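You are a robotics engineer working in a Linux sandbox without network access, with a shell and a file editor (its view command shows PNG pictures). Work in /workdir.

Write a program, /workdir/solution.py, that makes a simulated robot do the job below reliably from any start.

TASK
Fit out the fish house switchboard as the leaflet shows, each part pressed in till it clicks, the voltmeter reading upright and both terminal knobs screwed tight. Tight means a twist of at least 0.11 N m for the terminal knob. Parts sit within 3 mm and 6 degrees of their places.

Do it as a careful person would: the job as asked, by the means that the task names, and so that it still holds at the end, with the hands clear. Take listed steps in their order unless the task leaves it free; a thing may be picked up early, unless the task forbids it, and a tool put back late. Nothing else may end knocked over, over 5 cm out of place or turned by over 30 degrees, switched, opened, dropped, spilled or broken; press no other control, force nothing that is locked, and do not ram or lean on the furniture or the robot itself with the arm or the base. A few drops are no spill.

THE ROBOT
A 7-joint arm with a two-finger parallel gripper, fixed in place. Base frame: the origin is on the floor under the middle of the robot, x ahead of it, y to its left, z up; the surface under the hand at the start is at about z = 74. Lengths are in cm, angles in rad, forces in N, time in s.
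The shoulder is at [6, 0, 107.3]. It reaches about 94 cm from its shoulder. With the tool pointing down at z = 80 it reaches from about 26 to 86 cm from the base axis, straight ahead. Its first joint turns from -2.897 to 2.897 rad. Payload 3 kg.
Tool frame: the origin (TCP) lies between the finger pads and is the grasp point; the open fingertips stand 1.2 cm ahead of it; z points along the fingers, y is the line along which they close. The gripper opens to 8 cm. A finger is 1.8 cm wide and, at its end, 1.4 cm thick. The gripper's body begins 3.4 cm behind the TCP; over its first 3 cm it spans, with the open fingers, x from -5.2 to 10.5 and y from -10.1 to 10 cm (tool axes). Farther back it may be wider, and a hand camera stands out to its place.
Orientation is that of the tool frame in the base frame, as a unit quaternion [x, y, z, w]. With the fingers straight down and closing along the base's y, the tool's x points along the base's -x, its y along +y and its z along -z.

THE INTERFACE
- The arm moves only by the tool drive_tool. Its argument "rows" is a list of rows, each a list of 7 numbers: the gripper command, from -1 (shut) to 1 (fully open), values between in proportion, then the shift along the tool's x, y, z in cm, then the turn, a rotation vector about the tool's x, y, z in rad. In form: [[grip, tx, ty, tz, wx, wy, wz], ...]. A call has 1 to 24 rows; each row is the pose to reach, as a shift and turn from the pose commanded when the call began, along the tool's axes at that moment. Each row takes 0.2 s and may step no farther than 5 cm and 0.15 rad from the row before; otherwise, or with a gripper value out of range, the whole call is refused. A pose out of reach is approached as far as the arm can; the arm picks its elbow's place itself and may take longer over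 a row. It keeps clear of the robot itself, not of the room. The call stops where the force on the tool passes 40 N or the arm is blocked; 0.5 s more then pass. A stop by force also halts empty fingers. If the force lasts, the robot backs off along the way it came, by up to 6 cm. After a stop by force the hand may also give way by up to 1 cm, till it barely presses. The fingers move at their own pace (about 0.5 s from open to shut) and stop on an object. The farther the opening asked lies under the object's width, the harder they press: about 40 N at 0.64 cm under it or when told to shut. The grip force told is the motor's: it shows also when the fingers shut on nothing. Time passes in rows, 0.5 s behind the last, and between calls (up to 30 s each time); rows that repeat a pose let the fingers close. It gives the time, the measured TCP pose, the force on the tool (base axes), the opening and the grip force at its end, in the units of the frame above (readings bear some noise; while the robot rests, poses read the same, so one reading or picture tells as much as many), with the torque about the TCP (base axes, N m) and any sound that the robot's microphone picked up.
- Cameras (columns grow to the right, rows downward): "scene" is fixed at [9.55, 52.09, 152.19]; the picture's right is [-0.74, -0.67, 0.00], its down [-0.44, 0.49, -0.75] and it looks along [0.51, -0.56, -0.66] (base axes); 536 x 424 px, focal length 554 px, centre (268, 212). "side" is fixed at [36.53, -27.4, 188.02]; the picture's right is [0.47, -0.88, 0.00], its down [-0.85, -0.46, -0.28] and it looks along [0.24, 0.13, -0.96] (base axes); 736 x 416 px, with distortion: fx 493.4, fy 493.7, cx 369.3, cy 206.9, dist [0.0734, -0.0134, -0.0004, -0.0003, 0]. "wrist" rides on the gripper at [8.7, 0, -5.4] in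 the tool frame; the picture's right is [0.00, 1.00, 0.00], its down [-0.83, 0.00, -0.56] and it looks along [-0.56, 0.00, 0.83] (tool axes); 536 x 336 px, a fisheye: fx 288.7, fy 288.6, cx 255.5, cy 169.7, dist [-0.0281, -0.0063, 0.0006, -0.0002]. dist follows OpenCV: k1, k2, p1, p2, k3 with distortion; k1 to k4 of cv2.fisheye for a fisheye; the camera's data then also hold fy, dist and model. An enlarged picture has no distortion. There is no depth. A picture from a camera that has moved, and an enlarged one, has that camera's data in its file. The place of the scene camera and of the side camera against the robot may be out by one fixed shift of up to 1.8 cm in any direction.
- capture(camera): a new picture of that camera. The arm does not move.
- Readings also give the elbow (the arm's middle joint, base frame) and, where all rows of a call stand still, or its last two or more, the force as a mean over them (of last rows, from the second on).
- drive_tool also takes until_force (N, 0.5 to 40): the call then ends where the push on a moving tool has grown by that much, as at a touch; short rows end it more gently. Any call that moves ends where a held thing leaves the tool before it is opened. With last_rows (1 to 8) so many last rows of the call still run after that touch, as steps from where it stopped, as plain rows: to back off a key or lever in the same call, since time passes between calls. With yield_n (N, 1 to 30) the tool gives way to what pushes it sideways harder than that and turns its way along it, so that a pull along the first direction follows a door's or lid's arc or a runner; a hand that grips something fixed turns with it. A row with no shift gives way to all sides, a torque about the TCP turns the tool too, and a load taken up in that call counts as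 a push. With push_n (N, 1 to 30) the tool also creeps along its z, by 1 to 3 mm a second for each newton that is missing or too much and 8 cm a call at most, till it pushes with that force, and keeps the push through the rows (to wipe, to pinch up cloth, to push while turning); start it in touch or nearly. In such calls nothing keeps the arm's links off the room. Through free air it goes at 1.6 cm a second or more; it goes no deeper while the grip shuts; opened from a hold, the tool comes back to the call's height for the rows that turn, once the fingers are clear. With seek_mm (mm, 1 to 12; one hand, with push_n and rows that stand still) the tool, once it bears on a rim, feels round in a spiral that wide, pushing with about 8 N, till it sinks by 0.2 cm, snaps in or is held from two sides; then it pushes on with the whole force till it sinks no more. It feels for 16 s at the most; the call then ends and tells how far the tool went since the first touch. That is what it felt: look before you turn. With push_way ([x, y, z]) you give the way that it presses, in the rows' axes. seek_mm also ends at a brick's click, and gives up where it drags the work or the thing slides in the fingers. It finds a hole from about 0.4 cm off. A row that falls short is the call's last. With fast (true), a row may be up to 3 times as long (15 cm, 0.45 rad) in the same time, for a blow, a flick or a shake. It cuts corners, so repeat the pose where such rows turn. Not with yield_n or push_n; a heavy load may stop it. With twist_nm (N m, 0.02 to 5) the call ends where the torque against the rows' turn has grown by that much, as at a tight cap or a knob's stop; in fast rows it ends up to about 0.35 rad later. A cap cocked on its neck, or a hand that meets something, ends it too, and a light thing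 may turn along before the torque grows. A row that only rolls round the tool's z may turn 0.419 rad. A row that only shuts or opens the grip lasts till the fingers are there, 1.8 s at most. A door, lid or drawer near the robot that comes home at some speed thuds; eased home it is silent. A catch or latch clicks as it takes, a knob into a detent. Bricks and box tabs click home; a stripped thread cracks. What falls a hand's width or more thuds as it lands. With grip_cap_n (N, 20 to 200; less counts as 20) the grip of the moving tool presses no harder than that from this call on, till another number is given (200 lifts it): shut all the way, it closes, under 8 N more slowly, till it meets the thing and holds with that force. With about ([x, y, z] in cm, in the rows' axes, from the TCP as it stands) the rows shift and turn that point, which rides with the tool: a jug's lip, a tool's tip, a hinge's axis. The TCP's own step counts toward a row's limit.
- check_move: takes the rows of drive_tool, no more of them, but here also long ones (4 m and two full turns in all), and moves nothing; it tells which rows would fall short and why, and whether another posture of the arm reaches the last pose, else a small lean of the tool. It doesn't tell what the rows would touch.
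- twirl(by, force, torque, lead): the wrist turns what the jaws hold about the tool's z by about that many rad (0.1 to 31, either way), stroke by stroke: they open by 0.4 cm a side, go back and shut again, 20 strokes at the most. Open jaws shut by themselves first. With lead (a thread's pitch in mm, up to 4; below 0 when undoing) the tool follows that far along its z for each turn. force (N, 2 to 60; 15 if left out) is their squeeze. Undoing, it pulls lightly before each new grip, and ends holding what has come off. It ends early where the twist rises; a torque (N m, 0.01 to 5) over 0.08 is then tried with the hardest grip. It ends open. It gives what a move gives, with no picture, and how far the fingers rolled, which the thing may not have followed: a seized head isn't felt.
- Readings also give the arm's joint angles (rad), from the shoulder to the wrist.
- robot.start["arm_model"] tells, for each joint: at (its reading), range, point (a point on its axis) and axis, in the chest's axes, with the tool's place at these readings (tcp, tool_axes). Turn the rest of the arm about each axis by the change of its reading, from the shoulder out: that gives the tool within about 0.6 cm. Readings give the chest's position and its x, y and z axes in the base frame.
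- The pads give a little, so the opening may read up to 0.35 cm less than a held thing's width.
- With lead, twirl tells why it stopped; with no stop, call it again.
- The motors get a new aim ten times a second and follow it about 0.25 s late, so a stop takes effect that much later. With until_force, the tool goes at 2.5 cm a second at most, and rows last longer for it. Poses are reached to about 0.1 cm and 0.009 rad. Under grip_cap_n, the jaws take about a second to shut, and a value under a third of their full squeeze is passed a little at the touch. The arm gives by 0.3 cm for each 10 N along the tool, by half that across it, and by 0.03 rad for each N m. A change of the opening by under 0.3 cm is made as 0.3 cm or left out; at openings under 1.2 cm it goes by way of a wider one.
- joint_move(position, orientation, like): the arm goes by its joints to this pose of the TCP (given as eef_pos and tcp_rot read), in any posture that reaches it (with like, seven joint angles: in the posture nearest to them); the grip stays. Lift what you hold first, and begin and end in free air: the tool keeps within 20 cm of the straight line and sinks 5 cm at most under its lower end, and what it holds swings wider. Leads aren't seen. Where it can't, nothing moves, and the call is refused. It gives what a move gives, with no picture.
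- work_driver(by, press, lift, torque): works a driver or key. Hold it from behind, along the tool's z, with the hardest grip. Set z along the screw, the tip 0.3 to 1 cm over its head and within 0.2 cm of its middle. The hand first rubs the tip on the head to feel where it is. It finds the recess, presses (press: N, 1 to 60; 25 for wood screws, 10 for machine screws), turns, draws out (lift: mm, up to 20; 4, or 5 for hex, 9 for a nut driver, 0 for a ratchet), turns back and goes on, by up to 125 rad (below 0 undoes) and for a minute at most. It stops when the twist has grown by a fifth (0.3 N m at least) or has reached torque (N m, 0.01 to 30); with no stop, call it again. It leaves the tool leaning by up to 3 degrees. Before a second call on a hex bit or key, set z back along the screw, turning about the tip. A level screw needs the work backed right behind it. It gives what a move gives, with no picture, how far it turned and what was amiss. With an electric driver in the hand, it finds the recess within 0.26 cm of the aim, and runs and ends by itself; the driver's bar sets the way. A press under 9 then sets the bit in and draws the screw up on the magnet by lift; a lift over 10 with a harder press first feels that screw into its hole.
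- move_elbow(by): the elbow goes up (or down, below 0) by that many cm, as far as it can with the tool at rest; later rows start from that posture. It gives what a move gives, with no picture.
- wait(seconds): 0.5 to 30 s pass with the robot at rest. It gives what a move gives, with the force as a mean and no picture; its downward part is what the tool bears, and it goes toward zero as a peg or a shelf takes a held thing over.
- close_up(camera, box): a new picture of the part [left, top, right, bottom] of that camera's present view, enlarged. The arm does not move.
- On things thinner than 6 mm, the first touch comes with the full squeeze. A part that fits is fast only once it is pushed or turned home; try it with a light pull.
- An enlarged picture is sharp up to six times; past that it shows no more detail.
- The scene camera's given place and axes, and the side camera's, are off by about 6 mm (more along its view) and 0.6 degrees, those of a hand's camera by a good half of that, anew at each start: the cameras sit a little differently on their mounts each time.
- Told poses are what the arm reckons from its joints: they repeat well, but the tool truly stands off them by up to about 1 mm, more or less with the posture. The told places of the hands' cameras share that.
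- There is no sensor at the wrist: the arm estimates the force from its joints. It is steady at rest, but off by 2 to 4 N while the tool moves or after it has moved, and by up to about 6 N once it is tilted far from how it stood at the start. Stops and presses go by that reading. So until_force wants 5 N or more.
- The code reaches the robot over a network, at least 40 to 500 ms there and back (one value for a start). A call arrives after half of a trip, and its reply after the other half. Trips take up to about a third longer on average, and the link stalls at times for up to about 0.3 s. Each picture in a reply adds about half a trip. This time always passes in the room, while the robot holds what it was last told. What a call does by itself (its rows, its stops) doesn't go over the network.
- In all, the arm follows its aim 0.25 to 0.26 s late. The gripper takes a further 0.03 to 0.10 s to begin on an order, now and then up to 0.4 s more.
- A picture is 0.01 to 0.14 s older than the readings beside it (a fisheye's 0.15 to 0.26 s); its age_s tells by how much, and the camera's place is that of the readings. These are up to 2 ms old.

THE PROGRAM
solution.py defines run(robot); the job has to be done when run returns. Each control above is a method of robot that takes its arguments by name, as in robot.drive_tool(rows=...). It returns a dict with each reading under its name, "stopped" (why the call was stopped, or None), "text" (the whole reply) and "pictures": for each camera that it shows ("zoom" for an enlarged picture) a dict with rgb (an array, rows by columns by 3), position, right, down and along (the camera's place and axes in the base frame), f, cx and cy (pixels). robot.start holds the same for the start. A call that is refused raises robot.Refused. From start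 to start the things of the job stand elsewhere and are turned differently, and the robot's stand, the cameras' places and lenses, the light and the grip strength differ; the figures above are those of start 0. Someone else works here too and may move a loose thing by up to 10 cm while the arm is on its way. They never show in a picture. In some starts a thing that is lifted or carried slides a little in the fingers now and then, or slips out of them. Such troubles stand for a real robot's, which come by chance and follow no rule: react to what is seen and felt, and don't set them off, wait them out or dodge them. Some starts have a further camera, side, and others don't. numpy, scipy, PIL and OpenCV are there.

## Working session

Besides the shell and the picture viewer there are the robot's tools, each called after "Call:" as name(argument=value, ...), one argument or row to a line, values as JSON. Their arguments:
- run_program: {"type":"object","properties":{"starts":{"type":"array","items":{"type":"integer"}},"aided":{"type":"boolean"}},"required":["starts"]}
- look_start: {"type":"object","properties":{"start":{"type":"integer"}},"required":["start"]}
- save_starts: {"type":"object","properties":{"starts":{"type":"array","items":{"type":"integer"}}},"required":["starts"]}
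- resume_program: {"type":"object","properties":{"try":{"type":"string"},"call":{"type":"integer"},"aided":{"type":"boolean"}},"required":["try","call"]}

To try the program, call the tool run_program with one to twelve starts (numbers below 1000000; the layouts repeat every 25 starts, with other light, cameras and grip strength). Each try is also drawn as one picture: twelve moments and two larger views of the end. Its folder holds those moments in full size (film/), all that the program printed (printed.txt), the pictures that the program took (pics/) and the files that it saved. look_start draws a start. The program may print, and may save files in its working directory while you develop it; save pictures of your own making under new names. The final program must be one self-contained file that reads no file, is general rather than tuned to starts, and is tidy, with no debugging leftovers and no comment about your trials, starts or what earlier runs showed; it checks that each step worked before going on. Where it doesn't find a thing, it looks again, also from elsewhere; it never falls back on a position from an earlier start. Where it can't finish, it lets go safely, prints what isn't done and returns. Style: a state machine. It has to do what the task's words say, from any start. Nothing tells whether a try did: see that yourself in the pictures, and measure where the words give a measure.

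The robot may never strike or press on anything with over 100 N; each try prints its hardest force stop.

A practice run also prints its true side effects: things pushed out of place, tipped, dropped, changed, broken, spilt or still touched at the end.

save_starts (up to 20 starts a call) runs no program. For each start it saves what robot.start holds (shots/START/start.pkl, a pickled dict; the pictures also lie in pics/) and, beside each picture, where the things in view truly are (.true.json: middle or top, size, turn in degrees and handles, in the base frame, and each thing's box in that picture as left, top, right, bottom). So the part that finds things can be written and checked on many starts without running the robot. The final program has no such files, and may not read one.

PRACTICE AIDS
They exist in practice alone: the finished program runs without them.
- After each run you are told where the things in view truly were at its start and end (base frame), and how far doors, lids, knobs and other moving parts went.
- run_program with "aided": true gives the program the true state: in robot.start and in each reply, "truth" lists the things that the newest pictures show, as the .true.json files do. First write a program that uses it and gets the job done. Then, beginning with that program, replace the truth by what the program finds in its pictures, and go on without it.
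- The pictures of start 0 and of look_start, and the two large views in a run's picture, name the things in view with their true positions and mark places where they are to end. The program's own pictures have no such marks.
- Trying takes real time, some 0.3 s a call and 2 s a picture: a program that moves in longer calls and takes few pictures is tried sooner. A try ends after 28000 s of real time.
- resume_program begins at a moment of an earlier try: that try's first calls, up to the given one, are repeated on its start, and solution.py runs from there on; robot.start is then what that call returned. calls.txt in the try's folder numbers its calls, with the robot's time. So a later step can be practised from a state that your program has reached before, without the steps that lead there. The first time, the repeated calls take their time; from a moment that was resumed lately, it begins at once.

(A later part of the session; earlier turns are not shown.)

Call:
run_program(
  starts=[112,113,114,115,116,117,118,119,120,121,122,123],
)

```text
start 112: the program ran to its end; ended at 1410 s after 869 calls; force stops 0; side effects: none; picture: runs/042_start112/film.png
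truly, at the start (base frame, cm): flat fuse middle [58.4, -20.3, 74.2], turned 125.0 degrees; flat fuse middle [68.3, -20.4, 74.2], turned 102.0 degrees; flat fuse middle [79.5, -9.4, 74.2], turned 114.0 degrees; flat fuse middle [48.9, -42.0, 74.2], turned 46.0 degrees; flat fuse middle [46.9, -9.3, 74.2], turned -109.0 degrees; flat fuse middle [74.4, -38.0, 74.2], turned -73.0 degrees; fuse cover middle [71.7, -28.3, 75.2], turned -165.0 degrees; cube relay middle [43.0, 7.6, 75.4], turned -40.0 degrees; cube relay middle [51.9, 8.4, 75.4], turned -89.0 degrees; rocker switch middle [37.4, 22.9, 75.2], turned -34.0 degrees; rocker switch middle [63.5, 29.4, 75.2], turned 150.0 degrees; rocker switch middle [44.9, 0.1, 75.2], turned -115.0 degrees; voltmeter middle [90.1, 27.5, 75.8], turned 91.0 degrees; usb charger middle [62.5, 18.8, 75.8], turned 3.0 degrees; power outlet middle [78.2, -3.2, 75.8], turned 154.0 degrees; dome lamp middle [68.3, 41.4, 75.7], turned 101.0 degrees
truly, at the end (base frame, cm): flat fuse middle [61.0, -12.6, 79.9], turned -90.0 degrees; flat fuse middle [63.6, -12.6, 79.9], turned -90.0 degrees; flat fuse middle [58.4, -12.6, 79.9], turned -90.0 degrees; flat fuse middle [63.6, -10.1, 79.9], turned -90.0 degrees; flat fuse middle [58.4, -10.0, 79.9], turned -90.0 degrees; flat fuse middle [61.0, -10.1, 79.9], turned -90.0 degrees; fuse cover middle [61.0, -11.3, 80.0], turned -90.0 degrees; cube relay middle [64.0, 9.5, 80.3], turned -90.0 degrees; cube relay middle [64.0, 3.8, 80.3], turned -90.0 degrees; rocker switch middle [58.0, 9.5, 78.1], turned -90.0 degrees; rocker switch middle [58.0, 3.8, 78.1], turned 90.0 degrees; rocker switch middle [58.0, -1.9, 78.1], turned -90.0 degrees; voltmeter middle [69.8, 9.5, 77.7], turned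 -90.0 degrees; usb charger middle [69.8, 3.8, 77.7], turned -90.0 degrees; power outlet middle [69.8, -1.9, 77.7], turned 155.0 degrees; dome lamp middle [64.0, -1.9, 78.2], turned 41.0 degrees
3[1]3[2]2[3]3[4]3[5]3[6]1[7]1[8]APPROACH>SURVEY@457 1[9]2[10]1[11]1[12]2[13]2[14]3[15]2[16]2[17]3[18]
calls 869 pics 109 t 1410.1 cpu 67 real 1382

start 113: the program ran to its end; ended at 1607 s after 929 calls; force stops 0; side effects: none; picture: runs/042_start113/film.png
truly, at the start (base frame, cm): flat fuse middle [69.3, -12.6, 74.2], turned 155.0 degrees; flat fuse middle [51.1, -2.4, 74.2], turned 66.0 degrees; flat fuse middle [56.2, 8.0, 74.2], turned 60.0 degrees; flat fuse middle [75.6, -21.3, 74.2], turned -88.0 degrees; flat fuse middle [52.8, -19.1, 74.2], turned -20.0 degrees; flat fuse middle [51.9, -10.5, 74.2], turned -52.0 degrees; fuse cover middle [80.9, -9.4, 75.2], turned -126.0 degrees; cube relay middle [53.1, 58.1, 75.4], turned -55.0 degrees; cube relay middle [49.2, 43.5, 75.4], turned 22.0 degrees; rocker switch middle [50.0, 5.9, 75.2], turned 1.0 degrees; rocker switch middle [44.0, 14.6, 75.2], turned -125.0 degrees; rocker switch middle [54.3, 20.7, 75.2], turned 129.0 degrees; voltmeter middle [69.5, 35.7, 75.8], turned -102.0 degrees; usb charger middle [47.1, 50.8, 75.8], turned 124.0 degrees; power outlet middle [76.0, 43.5, 75.8], turned 27.0 degrees; dome lamp middle [51.5, 36.0, 75.7], turned -20.0 degrees
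truly, at the end (base frame, cm): flat fuse middle [68.6, 4.9, 79.9], turned -90.0 degrees; flat fuse middle [63.4, 5.0, 79.9], turned -90.0 degrees; flat fuse middle [63.4, 2.5, 79.9], turned -90.0 degrees; flat fuse middle [66.0, 2.5, 79.9], turned -90.0 degrees; flat fuse middle [68.6, 2.4, 79.9], turned -90.0 degrees; flat fuse middle [66.0, 4.9, 79.9], turned -90.0 degrees; fuse cover middle [66.0, 3.7, 80.0], turned -90.0 degrees; cube relay middle [69.0, 18.8, 80.4], turned -90.0 degrees; cube relay middle [69.0, 24.5, 80.3], turned 90.0 degrees; rocker switch middle [63.0, 24.5, 78.1], turned -90.0 degrees; rocker switch middle [63.0, 18.8, 78.1], turned -90.0 degrees; rocker switch middle [63.0, 13.1, 78.1], turned 90.0 degrees; voltmeter middle [74.8, 24.5, 77.7], turned -90.0 degrees; usb charger middle [74.8, 18.8, 77.7], turned 90.0 degrees; power outlet middle [74.8, 13.1, 77.7], turned 31.0 degrees; dome lamp middle [69.0, 13.1, 78.2], turned -60.0 degrees
3[1]2[2]2[3]3[4]3[5]3[6]1[7]2[8]1[9]1[10]1[11]2[12]3[13]3[14]1CARRY>RECOVER@684 RECOVER>SURVEY@684 3[15]3[16]2[17]2CARRY>RECOVER@861 RECOVER>SURVEY@861 3[18]
calls 929 pics 110 t 1607.3 cpu 68 real 1469

start 114: the program ran to its end; ended at 1702 s after 868 calls; force stops 0; side effects: none; picture: runs/042_start114/film.png
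truly, at the start (base frame, cm): flat fuse middle [78.6, 13.8, 74.2], turned -66.0 degrees; flat fuse middle [35.7, -11.3, 74.2], turned 147.0 degrees; flat fuse middle [37.9, 4.0, 74.2], turned 101.0 degrees; flat fuse middle [77.7, 8.0, 74.2], turned -34.0 degrees; flat fuse middle [62.5, -8.8, 74.2], turned 2.0 degrees; flat fuse middle [78.6, -15.2, 74.2], turned 121.0 degrees; fuse cover middle [68.6, -27.5, 75.2], turned -121.0 degrees; cube relay middle [39.6, 16.9, 75.4], turned 150.0 degrees; cube relay middle [46.7, 31.7, 75.4], turned -111.0 degrees; rocker switch middle [50.4, 41.1, 75.2], turned -35.0 degrees; rocker switch middle [77.3, 46.9, 75.2], turned -179.0 degrees; rocker switch middle [58.6, 37.0, 75.2], turned -81.0 degrees; voltmeter middle [66.7, 33.5, 75.8], turned 90.0 degrees; usb charger middle [53.7, 51.3, 75.8], turned 16.0 degrees; power outlet middle [74.0, 52.5, 75.8], turned -16.0 degrees; dome lamp middle [77.5, 31.0, 75.7], turned -33.0 degrees
truly, at the end (base frame, cm): flat fuse middle [61.0, 2.4, 79.9], turned -90.0 degrees; flat fuse middle [63.6, 2.4, 79.9], turned -90.0 degrees; flat fuse middle [58.4, 2.4, 79.9], turned -90.0 degrees; flat fuse middle [63.6, 4.9, 79.9], turned -90.0 degrees; flat fuse middle [58.4, 5.0, 79.9], turned -90.0 degrees; flat fuse middle [61.0, 5.0, 79.9], turned -90.0 degrees; fuse cover middle [61.0, 3.7, 80.0], turned -90.0 degrees; cube relay middle [64.0, 24.5, 80.3], turned -90.0 degrees; cube relay middle [64.0, 18.8, 80.3], turned 90.0 degrees; rocker switch middle [58.0, 24.5, 78.1], turned -90.0 degrees; rocker switch middle [58.0, 18.8, 78.1], turned 90.0 degrees; rocker switch middle [58.0, 13.1, 78.1], turned -90.0 degrees; voltmeter middle [69.8, 24.5, 77.7], turned -90.0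 degrees; usb charger middle [69.8, 18.8, 77.7], turned -90.0 degrees; power outlet middle [69.8, 13.1, 77.7], turned -10.0 degrees; dome lamp middle [64.0, 13.1, 78.2], turned -39.0 degrees
3[1]2[2]3[3]3[4]3[5]3[6]1[7]2[8]1[9]1[10]1[11]2[12]3[13]2[14]3[15]2[16]3[17]2[18]
calls 867 pics 97 t 1701.6 cpu 54 real 1536

start 115: the program ran to its end; ended at 1719 s after 994 calls; force stops 1, the hardest at 40 N; side effects: none; picture: runs/042_start115/film.png
truly, at the start (base frame, cm): flat fuse middle [68.7, -13.7, 74.2], turned 15.0 degrees; flat fuse middle [89.2, 4.4, 74.2], turned 12.0 degrees; flat fuse middle [50.5, 17.7, 74.2], turned -84.0 degrees; flat fuse middle [71.9, -4.2, 74.2], turned 91.0 degrees; flat fuse middle [51.7, 7.0, 74.2], turned -97.0 degrees; flat fuse middle [73.5, -10.5, 74.2], turned -32.0 degrees; fuse cover middle [84.1, -9.4, 75.2], turned 75.0 degrees; cube relay middle [62.0, 43.4, 75.4], turned 167.0 degrees; cube relay middle [55.7, 43.8, 75.4], turned -29.0 degrees; rocker switch middle [51.8, 35.4, 75.2], turned -169.0 degrees; rocker switch middle [42.2, 43.7, 75.2], turned 34.0 degrees; rocker switch middle [57.3, 66.7, 75.2], turned -28.0 degrees; voltmeter middle [83.2, 10.5, 75.8], turned -38.0 degrees; usb charger middle [83.0, 36.1, 75.8], turned 117.0 degrees; power outlet middle [69.0, 51.1, 75.8], turned -133.0 degrees; dome lamp middle [66.8, 63.2, 75.7], turned -46.0 degrees
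truly, at the end (base frame, cm): flat fuse middle [68.6, 15.0, 79.9], turned -90.0 degrees; flat fuse middle [63.4, 14.9, 79.9], turned -90.0 degrees; flat fuse middle [66.0, 15.0, 79.9], turned -90.0 degrees; flat fuse middle [66.0, 12.5, 80.0], turned -90.0 degrees; flat fuse middle [68.6, 12.5, 79.9], turned -90.0 degrees; flat fuse middle [63.4, 12.5, 79.9], turned -90.0 degrees; fuse cover middle [66.0, 13.7, 80.0], turned 90.0 degrees; cube relay middle [69.0, 28.8, 80.3], turned 90.0 degrees; cube relay middle [69.0, 34.5, 80.3], turned -90.0 degrees; rocker switch middle [63.0, 34.5, 78.1], turned 90.0 degrees; rocker switch middle [63.0, 28.8, 78.1], turned -90.0 degrees; rocker switch middle [63.0, 23.1, 78.1], turned -90.0 degrees; voltmeter middle [74.8, 34.5, 77.7], turned -90.0 degrees; usb charger middle [74.8, 28.8, 77.7], turned 90.0 degrees; power outlet middle [74.8, 23.1, 77.7], turned -170.0 degrees; dome lamp middle [69.0, 23.1, 78.2], turned -124.0 degrees
3[1]3[2]3[3]3[4]1APPROACH>SURVEY@302 GRASP>SURVEY@318 2[5]3[6]1[7]1[8]1[9]1[10]2[11]2[12]3[13]2[14]3[15]3[16]3[17]2CARRY>RECOVER@910 RECOVER>SURVEY@910 1SET_DOWN>SURVEY@931 3[18]
calls 994 pics 114 t 1718.5 cpu 68 real 1587

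start 116: the program ran to its end; ended at 1502 s after 941 calls; force stops 0; side effects: none; picture: runs/042_start116/film.png
truly, at the start (base frame, cm): flat fuse middle [43.9, -3.1, 74.2], turned 56.0 degrees; flat fuse middle [80.4, -2.4, 74.2], turned -128.0 degrees; flat fuse middle [49.6, -8.7, 74.2], turned -139.0 degrees; flat fuse middle [76.9, -12.6, 74.2], turned 180.0 degrees; flat fuse middle [82.8, -38.3, 74.2], turned 162.0 degrees; flat fuse middle [65.2, -28.6, 74.2], turned -74.0 degrees; fuse cover middle [74.2, -27.7, 75.2], turned 115.0 degrees; cube relay middle [61.0, 29.4, 75.4], turned 124.0 degrees; cube relay middle [84.4, 34.9, 75.4], turned 59.0 degrees; rocker switch middle [86.4, 25.9, 75.2], turned 106.0 degrees; rocker switch middle [68.3, 25.1, 75.2], turned 1.0 degrees; rocker switch middle [69.7, 32.4, 75.2], turned 73.0 degrees; voltmeter middle [37.4, 34.5, 75.8], turned 156.0 degrees; usb charger middle [48.7, 10.0, 75.8], turned -64.0 degrees; power outlet middle [66.8, 38.4, 75.8], turned 39.0 degrees; dome lamp middle [79.0, 14.8, 75.7], turned 123.0 degrees
truly, at the end (base frame, cm): flat fuse middle [63.6, -10.1, 79.9], turned -90.0 degrees; flat fuse middle [63.6, -12.5, 79.9], turned -90.0 degrees; flat fuse middle [58.4, -12.6, 79.9], turned -90.0 degrees; flat fuse middle [61.0, -12.5, 79.9], turned -90.0 degrees; flat fuse middle [58.4, -10.1, 79.9], turned -90.0 degrees; flat fuse middle [61.0, -10.1, 79.9], turned -90.0 degrees; fuse cover middle [61.0, -11.3, 80.0], turned 90.0 degrees; cube relay middle [64.0, 9.5, 80.3], turned 90.0 degrees; cube relay middle [64.0, 3.8, 80.3], turned 90.0 degrees; rocker switch middle [58.0, 9.5, 78.1], turned 90.0 degrees; rocker switch middle [58.0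, 3.8, 78.1], turned -90.0 degrees; rocker switch middle [58.0, -1.9, 78.1], turned 90.0 degrees; voltmeter middle [69.8, 9.5, 77.7], turned -89.0 degrees; usb charger middle [69.8, 3.8, 77.7], turned -90.0 degrees; power outlet middle [69.8, -1.9, 77.7], turned -4.0 degrees; dome lamp middle [64.0, -1.9, 78.2], turned 147.0 degrees
3[1]3[2]3[3]3[4]3[5]3[6]1[7]1[8]2[9]1[10]2[11]1[12]3[13]2[14]2[15]3[16]3[17]2[18]
calls 941 pics 124 t 1502.4 cpu 74 real 1408

start 117: the program ran to its end; ended at 1469 s after 872 calls; force stops 0; side effects: none; picture: runs/042_start117/film.png
truly, at the start (base frame, cm): flat fuse middle [39.3, -45.1, 74.2], turned 70.0 degrees; flat fuse middle [43.5, 0.4, 74.2], turned 16.0 degrees; flat fuse middle [77.5, -20.8, 74.2], turned 110.0 degrees; flat fuse middle [69.1, -37.2, 74.2], turned -171.0 degrees; flat fuse middle [61.2, -37.5, 74.2], turned 156.0 degrees; flat fuse middle [63.5, -51.4, 74.2], turned -35.0 degrees; fuse cover middle [78.8, -41.3, 75.2], turned 101.0 degrees; cube relay middle [59.3, 10.6, 75.4], turned -151.0 degrees; cube relay middle [49.6, -17.3, 75.4], turned -135.0 degrees; rocker switch middle [53.8, 19.2, 75.2], turned -134.0 degrees; rocker switch middle [39.0, 12.3, 75.2], turned 28.0 degrees; rocker switch middle [56.8, 33.0, 75.2], turned 13.0 degrees; voltmeter middle [82.6, 22.1, 75.8], turned 30.0 degrees; usb charger middle [30.6, 12.1, 75.8], turned -93.0 degrees; power outlet middle [69.6, 11.4, 75.8], turned -81.0 degrees; dome lamp middle [61.4, 21.8, 75.7], turned -134.0 degrees
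truly, at the end (base frame, cm): flat fuse middle [63.6, -20.1, 79.9], turned 90.0 degrees; flat fuse middle [58.4, -20.0, 79.9], turned 90.0 degrees; flat fuse middle [58.4, -22.6, 79.9], turned 90.0 degrees; flat fuse middle [61.0, -22.6, 80.0], turned 90.0 degrees; flat fuse middle [63.6, -22.6, 79.9], turned 90.0 degrees; flat fuse middle [61.0, -20.1, 79.9], turned 90.0 degrees; fuse cover middle [61.0, -21.3, 80.0], turned 90.0 degrees; cube relay middle [64.0, -0.4, 80.3], turned -90.0 degrees; cube relay middle [64.0, -6.2, 80.4], turned -90.0 degrees; rocker switch middle [58.0, -0.5, 78.1], turned -90.0 degrees; rocker switch middle [58.0, -6.2, 78.1], turned -90.0 degrees; rocker switch middle [58.0, -11.9, 78.1], turned -90.0 degrees; voltmeter middle [69.8, -0.5, 77.7], turned -90.0 degrees; usb charger middle [69.8, -6.2, 77.7], turned -90.0 degrees; power outlet middle [69.8, -11.9, 77.7], turned -126.0 degrees; dome lamp middle [64.0, -11.9, 78.2], turned -134.0 degrees
2[1]3[2]3[3]3[4]3[5]3[6]2[7]2[8]1[9]1[10]2[11]1[12]2[13]2[14]3[15]2[16]3[17]3[18]
calls 872 pics 103 t 1468.5 cpu 58 real 1341

start 118: the program ran to its end; ended at 1448 s after 904 calls; force stops 0; side effects: none; picture: runs/042_start118/film.png
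truly, at the start (base frame, cm): flat fuse middle [44.7, -3.3, 74.2], turned -135.0 degrees; flat fuse middle [64.9, -23.1, 74.2], turned -114.0 degrees; flat fuse middle [43.7, -19.4, 74.2], turned 89.0 degrees; flat fuse middle [75.5, -30.0, 74.2], turned 100.0 degrees; flat fuse middle [79.8, -20.3, 74.2], turned -134.0 degrees; flat fuse middle [77.1, -9.9, 74.2], turned -95.0 degrees; fuse cover middle [66.1, -43.6, 75.2], turned 106.0 degrees; cube relay middle [79.1, -4.2, 75.4], turned 41.0 degrees; cube relay middle [39.6, 30.4, 75.4], turned 7.0 degrees; rocker switch middle [47.1, 19.4, 75.2], turned -158.0 degrees; rocker switch middle [53.6, 26.8, 75.2], turned -37.0 degrees; rocker switch middle [83.9, 34.0, 75.2], turned -152.0 degrees; voltmeter middle [73.2, 33.7, 75.8], turned -93.0 degrees; usb charger middle [55.1, 20.1, 75.8], turned -81.0 degrees; power outlet middle [80.4, 15.0, 75.8], turned 20.0 degrees; dome lamp middle [73.5, 22.6, 75.7], turned 128.0 degrees
truly, at the end (base frame, cm): flat fuse middle [61.0, -12.6, 79.9], turned -90.0 degrees; flat fuse middle [63.6, -12.5, 79.9], turned -90.0 degrees; flat fuse middle [61.0, -10.1, 79.9], turned -90.0 degrees; flat fuse middle [63.6, -10.1, 79.9], turned -90.0 degrees; flat fuse middle [58.4, -10.0, 79.9], turned -90.0 degrees; flat fuse middle [58.4, -12.6, 79.9], turned -90.0 degrees; fuse cover middle [61.0, -11.3, 80.0], turned 90.0 degrees; cube relay middle [64.0, 3.8, 80.4], turned -90.0 degrees; cube relay middle [64.0, 9.5, 80.3], turned -90.0 degrees; rocker switch middle [58.0, 9.5, 78.1], turned 90.0 degrees; rocker switch middle [58.0, 3.8, 78.1], turned -90.0 degrees; rocker switch middle [58.0, -1.9, 78.1], turned 90.0 degrees; voltmeter middle [69.8, 9.5, 77.7],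 turned -90.0 degrees; usb charger middle [69.8, 3.8, 77.7], turned -90.0 degrees; power outlet middle [69.8, -1.9, 77.7], turned 20.0 degrees; dome lamp middle [64.0, -1.9, 78.2], turned 142.0 degrees
3[1]3[2]2[3]3[4]3[5]4[6]1[7]2[8]1[9]1[10]1[11]1[12]3[13]3[14]3[15]3[16]2[17]3[18]
calls 904 pics 108 t 1447.7 cpu 66 real 1392

start 119: the program ran to its end; ended at 1569 s after 923 calls; force stops 0; side effects: none; picture: runs/042_start119/film.png
truly, at the start (base frame, cm): flat fuse middle [55.6, 28.8, 74.2], turned 60.0 degrees; flat fuse middle [71.3, 4.2, 74.2], turned -53.0 degrees; flat fuse middle [68.1, -3.8, 74.2], turned 109.0 degrees; flat fuse middle [48.4, -11.9, 74.2], turned -23.0 degrees; flat fuse middle [50.3, 26.2, 74.2], turned 33.0 degrees; flat fuse middle [50.0, 20.2, 74.2], turned 61.0 degrees; fuse cover middle [84.3, 4.8, 75.2], turned -34.0 degrees; cube relay middle [40.4, 40.1, 75.4], turned 121.0 degrees; cube relay middle [46.3, 64.3, 75.4], turned -129.0 degrees; rocker switch middle [57.4, 47.1, 75.2], turned 109.0 degrees; rocker switch middle [47.9, 56.3, 75.2], turned 63.0 degrees; rocker switch middle [57.1, 23.5, 75.2], turned 165.0 degrees; voltmeter middle [85.0, 32.2, 75.8], turned 23.0 degrees; usb charger middle [73.0, 51.1, 75.8], turned -140.0 degrees; power outlet middle [60.0, 66.9, 75.8], turned -151.0 degrees; dome lamp middle [63.1, 54.8, 75.7], turned 90.0 degrees
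truly, at the end (base frame, cm): flat fuse middle [66.0, 17.5, 79.9], turned -90.0 degrees; flat fuse middle [63.4, 20.0, 79.9], turned -90.0 degrees; flat fuse middle [66.0, 20.0, 79.9], turned -90.0 degrees; flat fuse middle [68.6, 20.0, 79.9], turned -90.0 degrees; flat fuse middle [68.6, 17.5, 79.9], turned -90.0 degrees; flat fuse middle [63.4, 17.5, 79.9], turned -90.0 degrees; fuse cover middle [66.0, 18.7, 80.0], turned -90.0 degrees; cube relay middle [69.0, 39.6, 80.3], turned 90.0 degrees; cube relay middle [69.0, 33.8, 80.3], turned 90.0 degrees; rocker switch middle [63.0, 39.5, 78.1], turned 90.0 degrees; rocker switch middle [63.0, 33.8, 78.1], turned 90.0 degrees; rocker switch middle [63.0, 28.1, 78.1], turned 90.0 degrees; voltmeter middle [74.8, 39.5, 77.7], turned -90.0 degrees; usb charger middle [74.8, 33.8, 77.7], turned 90.0 degrees; power outlet middle [74.8, 28.1, 77.7], turned -155.0 degrees; dome lamp middle [69.0, 28.1, 78.2], turned -142.0 degrees
2[1]3[2]3[3]3[4]3[5]3[6]1[7]1[8]1[9]2[10]GRASP>SURVEY@527 2[11]2[12]2[13]2[14]3[15]3[16]3[17]3[18]
calls 923 pics 105 t 1568.9 cpu 63 real 1435

start 120: the program ran to its end; ended at 1708 s after 897 calls; force stops 0; side effects: none; picture: runs/042_start120/film.png
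truly, at the start (base frame, cm): flat fuse middle [81.2, 10.0, 74.2], turned -8.0 degrees; flat fuse middle [78.7, 4.9, 74.2], turned 20.0 degrees; flat fuse middle [45.6, -1.3, 74.2], turned 10.0 degrees; flat fuse middle [47.2, 18.4, 74.2], turned 141.0 degrees; flat fuse middle [52.9, 10.6, 74.2], turned 95.0 degrees; flat fuse middle [83.8, 24.0, 74.2], turned 4.0 degrees; fuse cover middle [77.2, -21.5, 75.2], turned 34.0 degrees; cube relay middle [58.6, 60.5, 75.4], turned -81.0 degrees; cube relay middle [82.9, 33.2, 75.4], turned -3.0 degrees; rocker switch middle [51.9, 24.2, 75.2], turned -82.0 degrees; rocker switch middle [65.3, 56.8, 75.2], turned 24.0 degrees; rocker switch middle [59.0, 66.0, 75.2], turned -111.0 degrees; voltmeter middle [44.0, 29.6, 75.8], turned -25.0 degrees; usb charger middle [57.0, 41.5, 75.8], turned -126.0 degrees; power outlet middle [57.1, 48.1, 75.8], turned -109.0 degrees; dome lamp middle [73.4, 45.5, 75.7], turned 154.0 degrees
truly, at the end (base frame, cm): flat fuse middle [66.0, 12.5, 79.9], turned -90.0 degrees; flat fuse middle [68.6, 12.5, 79.9], turned -90.0 degrees; flat fuse middle [66.0, 15.0, 79.9], turned -90.0 degrees; flat fuse middle [68.6, 14.9, 80.0], turned -90.0 degrees; flat fuse middle [63.4, 15.0, 79.9], turned -90.0 degrees; flat fuse middle [63.4, 12.5, 79.9], turned -90.0 degrees; fuse cover middle [66.0, 13.7, 80.0], turned 90.0 degrees; cube relay middle [69.0, 34.5, 80.3], turned -90.0 degrees; cube relay middle [69.0, 28.8, 80.3], turned -90.0 degrees; rocker switch middle [63.0, 34.5, 78.1], turned -90.0 degrees; rocker switch middle [63.0, 28.8, 78.1], turned 90.0 degrees; rocker switch middle [63.0, 23.1, 78.1], turned -90.0 degrees; voltmeter middle [74.8, 34.5, 77.7], turned -89.0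 degrees; usb charger middle [74.8, 28.8, 77.7], turned -90.0 degrees; power outlet middle [74.8, 23.1, 77.7], turned -151.0 degrees; dome lamp middle [69.0, 23.1, 78.2], turned 143.0 degrees
3[1]3[2]3[3]3[4]3[5]3[6]1[7]2[8]1[9]1[10]1[11]1[12]3[13]3[14]3[15]3[16]2[17]3[18]
calls 897 pics 100 t 1707.7 cpu 66 real 1499

start 121: the program ran to its end; ended at 1637 s after 889 calls; force stops 0; side effects: none; picture: runs/042_start121/film.png
truly, at the start (base frame, cm): flat fuse middle [48.0, 4.8, 74.2], turned 165.0 degrees; flat fuse middle [70.7, -22.7, 74.2], turned 121.0 degrees; flat fuse middle [65.1, -13.3, 74.2], turned 22.0 degrees; flat fuse middle [43.0, -25.6, 74.2], turned 105.0 degrees; flat fuse middle [76.9, -33.9, 74.2], turned -132.0 degrees; flat fuse middle [71.8, -16.1, 74.2], turned 117.0 degrees; fuse cover middle [45.3, -5.6, 75.2], turned -151.0 degrees; cube relay middle [66.6, 29.4, 75.4], turned 31.0 degrees; cube relay middle [66.1, 41.4, 75.4], turned 155.0 degrees; rocker switch middle [50.4, 43.9, 75.2], turned -118.0 degrees; rocker switch middle [47.4, 12.9, 75.2], turned -82.0 degrees; rocker switch middle [52.7, 19.8, 75.2], turned -77.0 degrees; voltmeter middle [78.9, 45.1, 75.8], turned -133.0 degrees; usb charger middle [60.0, 52.1, 75.8], turned -145.0 degrees; power outlet middle [52.1, 28.5, 75.8], turned 67.0 degrees; dome lamp middle [43.2, 34.3, 75.7], turned -101.0 degrees
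truly, at the end (base frame, cm): flat fuse middle [61.0, -2.6, 79.9], turned -90.0 degrees; flat fuse middle [63.6, -2.6, 79.9], turned -90.0 degrees; flat fuse middle [61.0, 0.0, 79.9], turned -90.0 degrees; flat fuse middle [63.6, -0.1, 79.9], turned -90.0 degrees; flat fuse middle [58.4, 0.0, 79.9], turned -90.0 degrees; flat fuse middle [58.4, -2.6, 79.9], turned -90.0 degrees; fuse cover middle [61.0, -1.3, 80.0], turned -90.0 degrees; cube relay middle [64.0, 13.8, 80.3], turned -90.0 degrees; cube relay middle [64.0, 19.5, 80.3], turned 90.0 degrees; rocker switch middle [58.0, 19.5, 78.1], turned 90.0 degrees; rocker switch middle [58.0, 13.8, 78.1], turned -90.0 degrees; rocker switch middle [58.0, 8.1, 78.1], turned -90.0 degrees; voltmeter middle [69.8, 19.5, 77.7], turned -90.0 degrees; usb charger middle [69.8, 13.8, 77.7], turned -90.0 degrees; power outlet middle [69.8, 8.1, 77.7], turned 31.0 degrees; dome lamp middle [64.0, 8.1, 78.2], turned -139.0 degrees
3[1]3[2]3[3]3[4]3[5]3[6]2[7]1[8]2[9]2[10]1[11]1[12]2[13]2[14]3[15]2[16]3[17]3[18]
calls 889 pics 101 t 1636.9 cpu 62 real 1477

start 122: the program ran to its end; ended at 1417 s after 911 calls; force stops 0; side effects: none; picture: runs/042_start122/film.png
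truly, at the start (base frame, cm): flat fuse middle [43.6, -22.0, 74.2], turned -35.0 degrees; flat fuse middle [60.3, -30.6, 74.2], turned 152.0 degrees; flat fuse middle [43.8, -13.1, 74.2], turned -10.0 degrees; flat fuse middle [70.0, -24.0, 74.2], turned 109.0 degrees; flat fuse middle [82.2, -25.0, 74.2], turned -114.0 degrees; flat fuse middle [72.0, -17.9, 74.2], turned -27.0 degrees; fuse cover middle [35.2, -3.4, 75.2], turned 179.0 degrees; cube relay middle [48.6, 36.0, 75.4], turned 26.0 degrees; cube relay middle [79.7, 25.2, 75.4], turned -21.0 degrees; rocker switch middle [49.7, 11.4, 75.2], turned 97.0 degrees; rocker switch middle [58.4, 41.4, 75.2], turned 173.0 degrees; rocker switch middle [48.6, 0.3, 75.2], turned -167.0 degrees; voltmeter middle [85.2, 37.0, 75.8], turned -41.0 degrees; usb charger middle [67.4, 39.5, 75.8], turned -61.0 degrees; power outlet middle [73.6, 30.5, 75.8], turned -149.0 degrees; dome lamp middle [80.0, 11.1, 75.7], turned -45.0 degrees
truly, at the end (base frame, cm): flat fuse middle [63.6, -0.1, 79.9], turned -90.0 degrees; flat fuse middle [63.6, -2.6, 79.9], turned -90.0 degrees; flat fuse middle [58.4, -2.5, 79.9], turned -90.0 degrees; flat fuse middle [61.0, -2.6, 79.9], turned -90.0 degrees; flat fuse middle [58.4, -0.1, 79.9], turned -90.0 degrees; flat fuse middle [61.0, -0.1, 79.9], turned -90.0 degrees; fuse cover middle [61.0, -1.3, 80.0], turned -90.0 degrees; cube relay middle [64.0, 19.5, 80.3], turned -90.0 degrees; cube relay middle [64.0, 13.8, 80.3], turned -90.0 degrees; rocker switch middle [58.0, 19.5, 78.1], turned 90.0 degrees; rocker switch middle [58.0, 13.8, 78.1], turned 90.0 degrees; rocker switch middle [58.0, 8.1, 78.1], turned 90.0 degrees; voltmeter middle [69.8, 19.5, 77.7], turned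 -90.0 degrees; usb charger middle [69.8, 13.8, 77.7], turned -90.0 degrees; power outlet middle [69.8, 8.1, 77.7], turned -149.0 degrees; dome lamp middle [64.0, 8.1, 78.2], turned -76.0 degrees
2[1]APPROACH>SURVEY@98 3[2]3[3]3[4]3[5]3[6]2[7]1CARRY>RECOVER@430 RECOVER>SURVEY@430 1[8]1[9]2[10]1[11]1[12]3[13]3[14]3[15]3[16]2[17]3[18]
calls 911 pics 108 t 1416.9 cpu 60 real 1340

start 123: the program ran to its end; ended at 1530 s after 909 calls; force stops 0; side effects: none; picture: runs/042_start123/film.png
truly, at the start (base frame, cm): flat fuse middle [58.3, -58.6, 74.2], turned 72.0 degrees; flat fuse middle [35.7, -39.6, 74.2], turned -72.0 degrees; flat fuse middle [39.0, -78.1, 74.2], turned -159.0 degrees; flat fuse middle [72.3, -42.2, 74.2], turned 20.0 degrees; flat fuse middle [45.6, -53.9, 74.2], turned 159.0 degrees; flat fuse middle [42.5, -62.2, 74.2], turned 90.0 degrees; fuse cover middle [50.5, -65.8, 75.2], turned 5.0 degrees; cube relay middle [75.8, -6.9, 75.4], turned 104.0 degrees; cube relay middle [48.3, -17.3, 75.4], turned -153.0 degrees; rocker switch middle [45.2, -29.3, 75.2], turned 64.0 degrees; rocker switch middle [79.7, -19.0, 75.2], turned 130.0 degrees; rocker switch middle [71.5, -18.2, 75.2], turned -73.0 degrees; voltmeter middle [87.5, -8.2, 75.8], turned -46.0 degrees; usb charger middle [55.3, -9.0, 75.8], turned 143.0 degrees; power outlet middle [88.6, -24.7, 75.8], turned 121.0 degrees; dome lamp middle [77.9, -30.2, 75.7], turned 75.0 degrees
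truly, at the end (base frame, cm): flat fuse middle [48.4, -44.9, 79.9], turned -135.0 degrees; flat fuse middle [50.2, -46.8, 79.9], turned -135.0 degrees; flat fuse middle [46.6, -43.1, 79.9], turned -135.0 degrees; flat fuse middle [52.0, -45.0, 79.9], turned -135.0 degrees; flat fuse middle [48.3, -41.3, 79.9], turned -135.0 degrees; flat fuse middle [50.2, -43.2, 79.9], turned -135.0 degrees; fuse cover middle [49.3, -44.1, 80.0], turned 45.0 degrees; cube relay middle [62.1, -35.5, 80.3], turned 45.0 degrees; cube relay middle [66.1, -31.4, 80.3], turned -135.0 degrees; rocker switch middle [61.9, -27.2, 78.1], turned 45.0 degrees; rocker switch middle [57.9, -31.3, 78.1], turned 45.0 degrees; rocker switch middle [53.8, -35.3, 78.1], turned -135.0 degrees; voltmeter middle [70.2, -35.6, 77.7], turned -135.0 degrees; usb charger middle [66.2, -39.6, 77.7], turned 45.0 degrees; power outlet middle [62.2, -43.6, 77.7], turned 79.0 degrees; dome lamp middle [58.1, -39.5, 78.2], turned 74.0 degrees
3[1]3[2]3[3]3[4]3[5]3[6]1[7]1[8]1[9]2[10]1[11]2[12]3[13]2[14]3[15]3[16]3[17]2[18]
calls 909 pics 102 t 1530.4 cpu 57 real 1402
```

View /workdir/runs/042_start117/film.png

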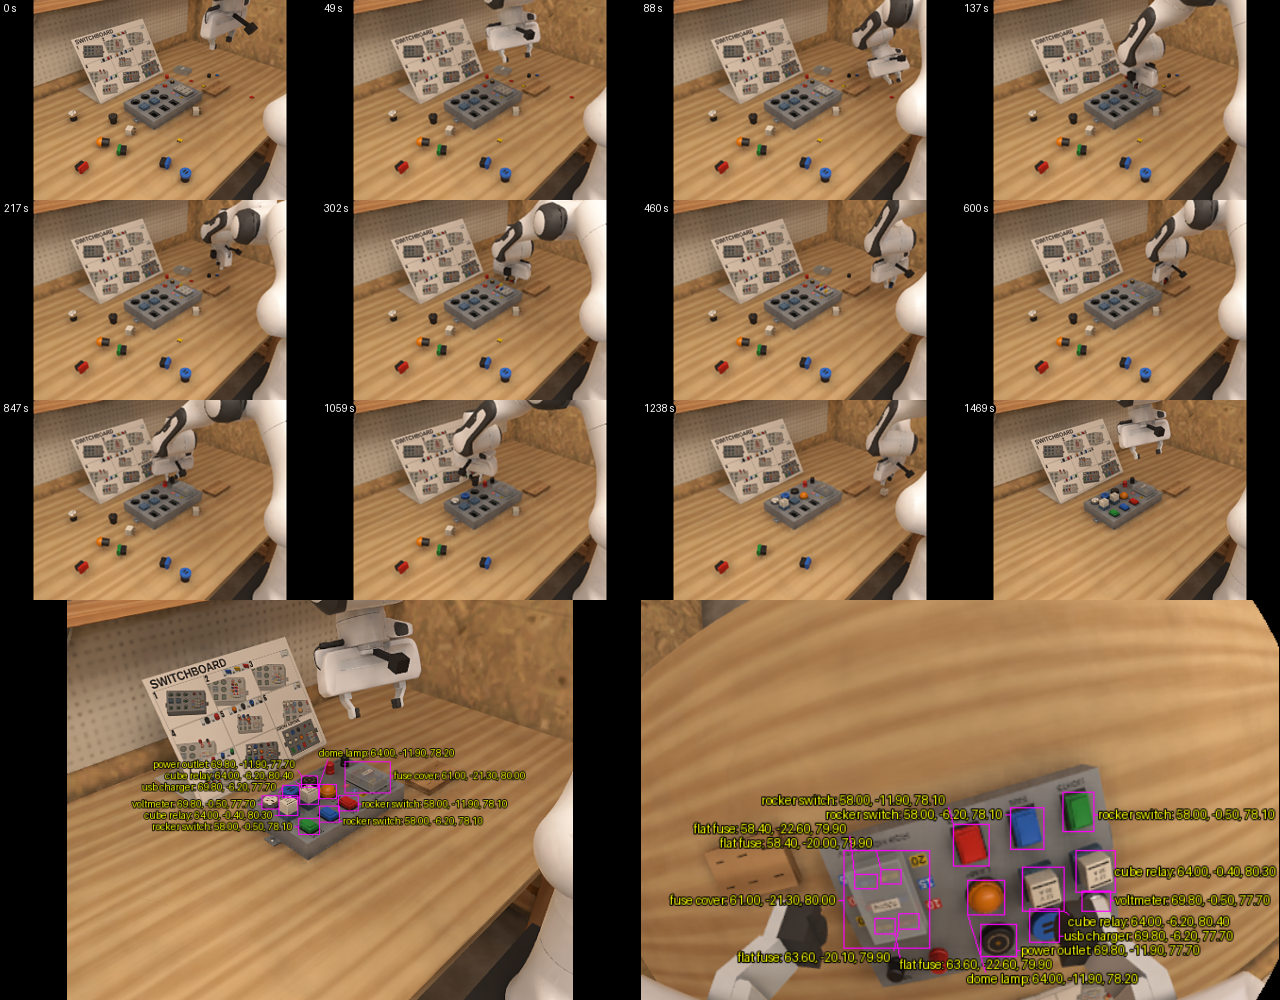

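```bash
cd /workdir; ls runs/042_start117 | grep -v '^st_' ; ls runs/042_start117/film; cat tmp/lean.py; cat tmp/dbg.py | head -40
```

```text
calls.txt
film
film.png
log.txt
pics
printed.txt
solution.py
views.pkl
00_0s.png
01_49s.png
02_88s.png
03_137s.png
04_217s.png
05_302s.png
06_460s.png
07_600s.png
08_847s.png
09_1059s.png
10_1238s.png
11_1469s.png
from lib import *
import re
def case(run,v):
    d=rundir(run); L=open(d+'/log.txt').read()
    m=re.search(r'c(\d+) look v%d \[(.*?)\] (\S+)'%v,L); c=int(m[1]); p=np.array(m[2].split(),float); h=float(m[3])
    j=state_at(d,c,'*'); return runview(d,v),j,p,h
if __name__=='__main__':
  ims=[]
  for v in (177,197,224,264):
    V,j,p,h=case('036_start54',v); room=j.room; others=j.scout.solids_near(p); reach=0.7*(h-1.5)
    higher=[s for s in others if s.points[:,2].max()>room.bench+0.7]
    G=sorted(rough_matches(V,COVER,p,reach,room.bench,higher),key=lambda m:-m.score)[:4]
    for m in G:
        im=draw(V,COVER.solids,m.pose,col=(0,0,255))
        T,s=settle(V,COVER,m.pose,[0.6,0.6,0.8,0.3,0.3,0.2],1.0,others); P=Part(COVER,T)
        print(v,'%.1f %.2f sl%.0f -> sl%.0f s%.2f'%(m.score,m.share,Part(COVER,m.pose).slant,P.slant,s),P.middle,P.floor, room.bears(Part(COVER,m.pose)))
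        ims.append(draw(V,COVER.solids,T,im))
  sheet(ims,8,190)
from lean import *
def dbg(r,v,kind,tr,reach=6):
    view,j,middle,h=case(r,v); room=j.room; others=j.scout.solids_near(middle); ims=[]; G=[]
    for level in room.levels_at(view, middle):
        higher = [solid for solid in others if solid.points[:, 2].max() > level + 0.7]
        for m in rough_matches(view, kind, middle, reach, level, higher): G.append((m,level))
    for m,level in sorted(G,key=lambda g:-g[0].score)[:6]:
        P=Part(kind,m.pose); rr=max(.4,kind.radius/5); T,s=settle(view,kind,m.pose,[.7*rr]*2+[kind.radius/8,.3,.3,.2],rr,others); Q=Part(kind,T)
        print(v,'lev %.1f score %.1f share %.2f sl%.0f bears %d'%(level,m.score,m.share,P.slant,room.bears(P)),P.middle-tr,'-> sl%.0f s%.2f'%(Q.slant,s),Q.middle-tr)
        ims.append(draw(view,kind.solids,T,draw(view,kind.solids,m.pose,col=(0,0,255))))
    return ims
if __name__=='__main__':
    sheet(dbg('041_start57',167,LAMP,(68.5,.8,80.3))+dbg('041_start57',214,LAMP,(68.5,.8,80.3)),6,250)
```

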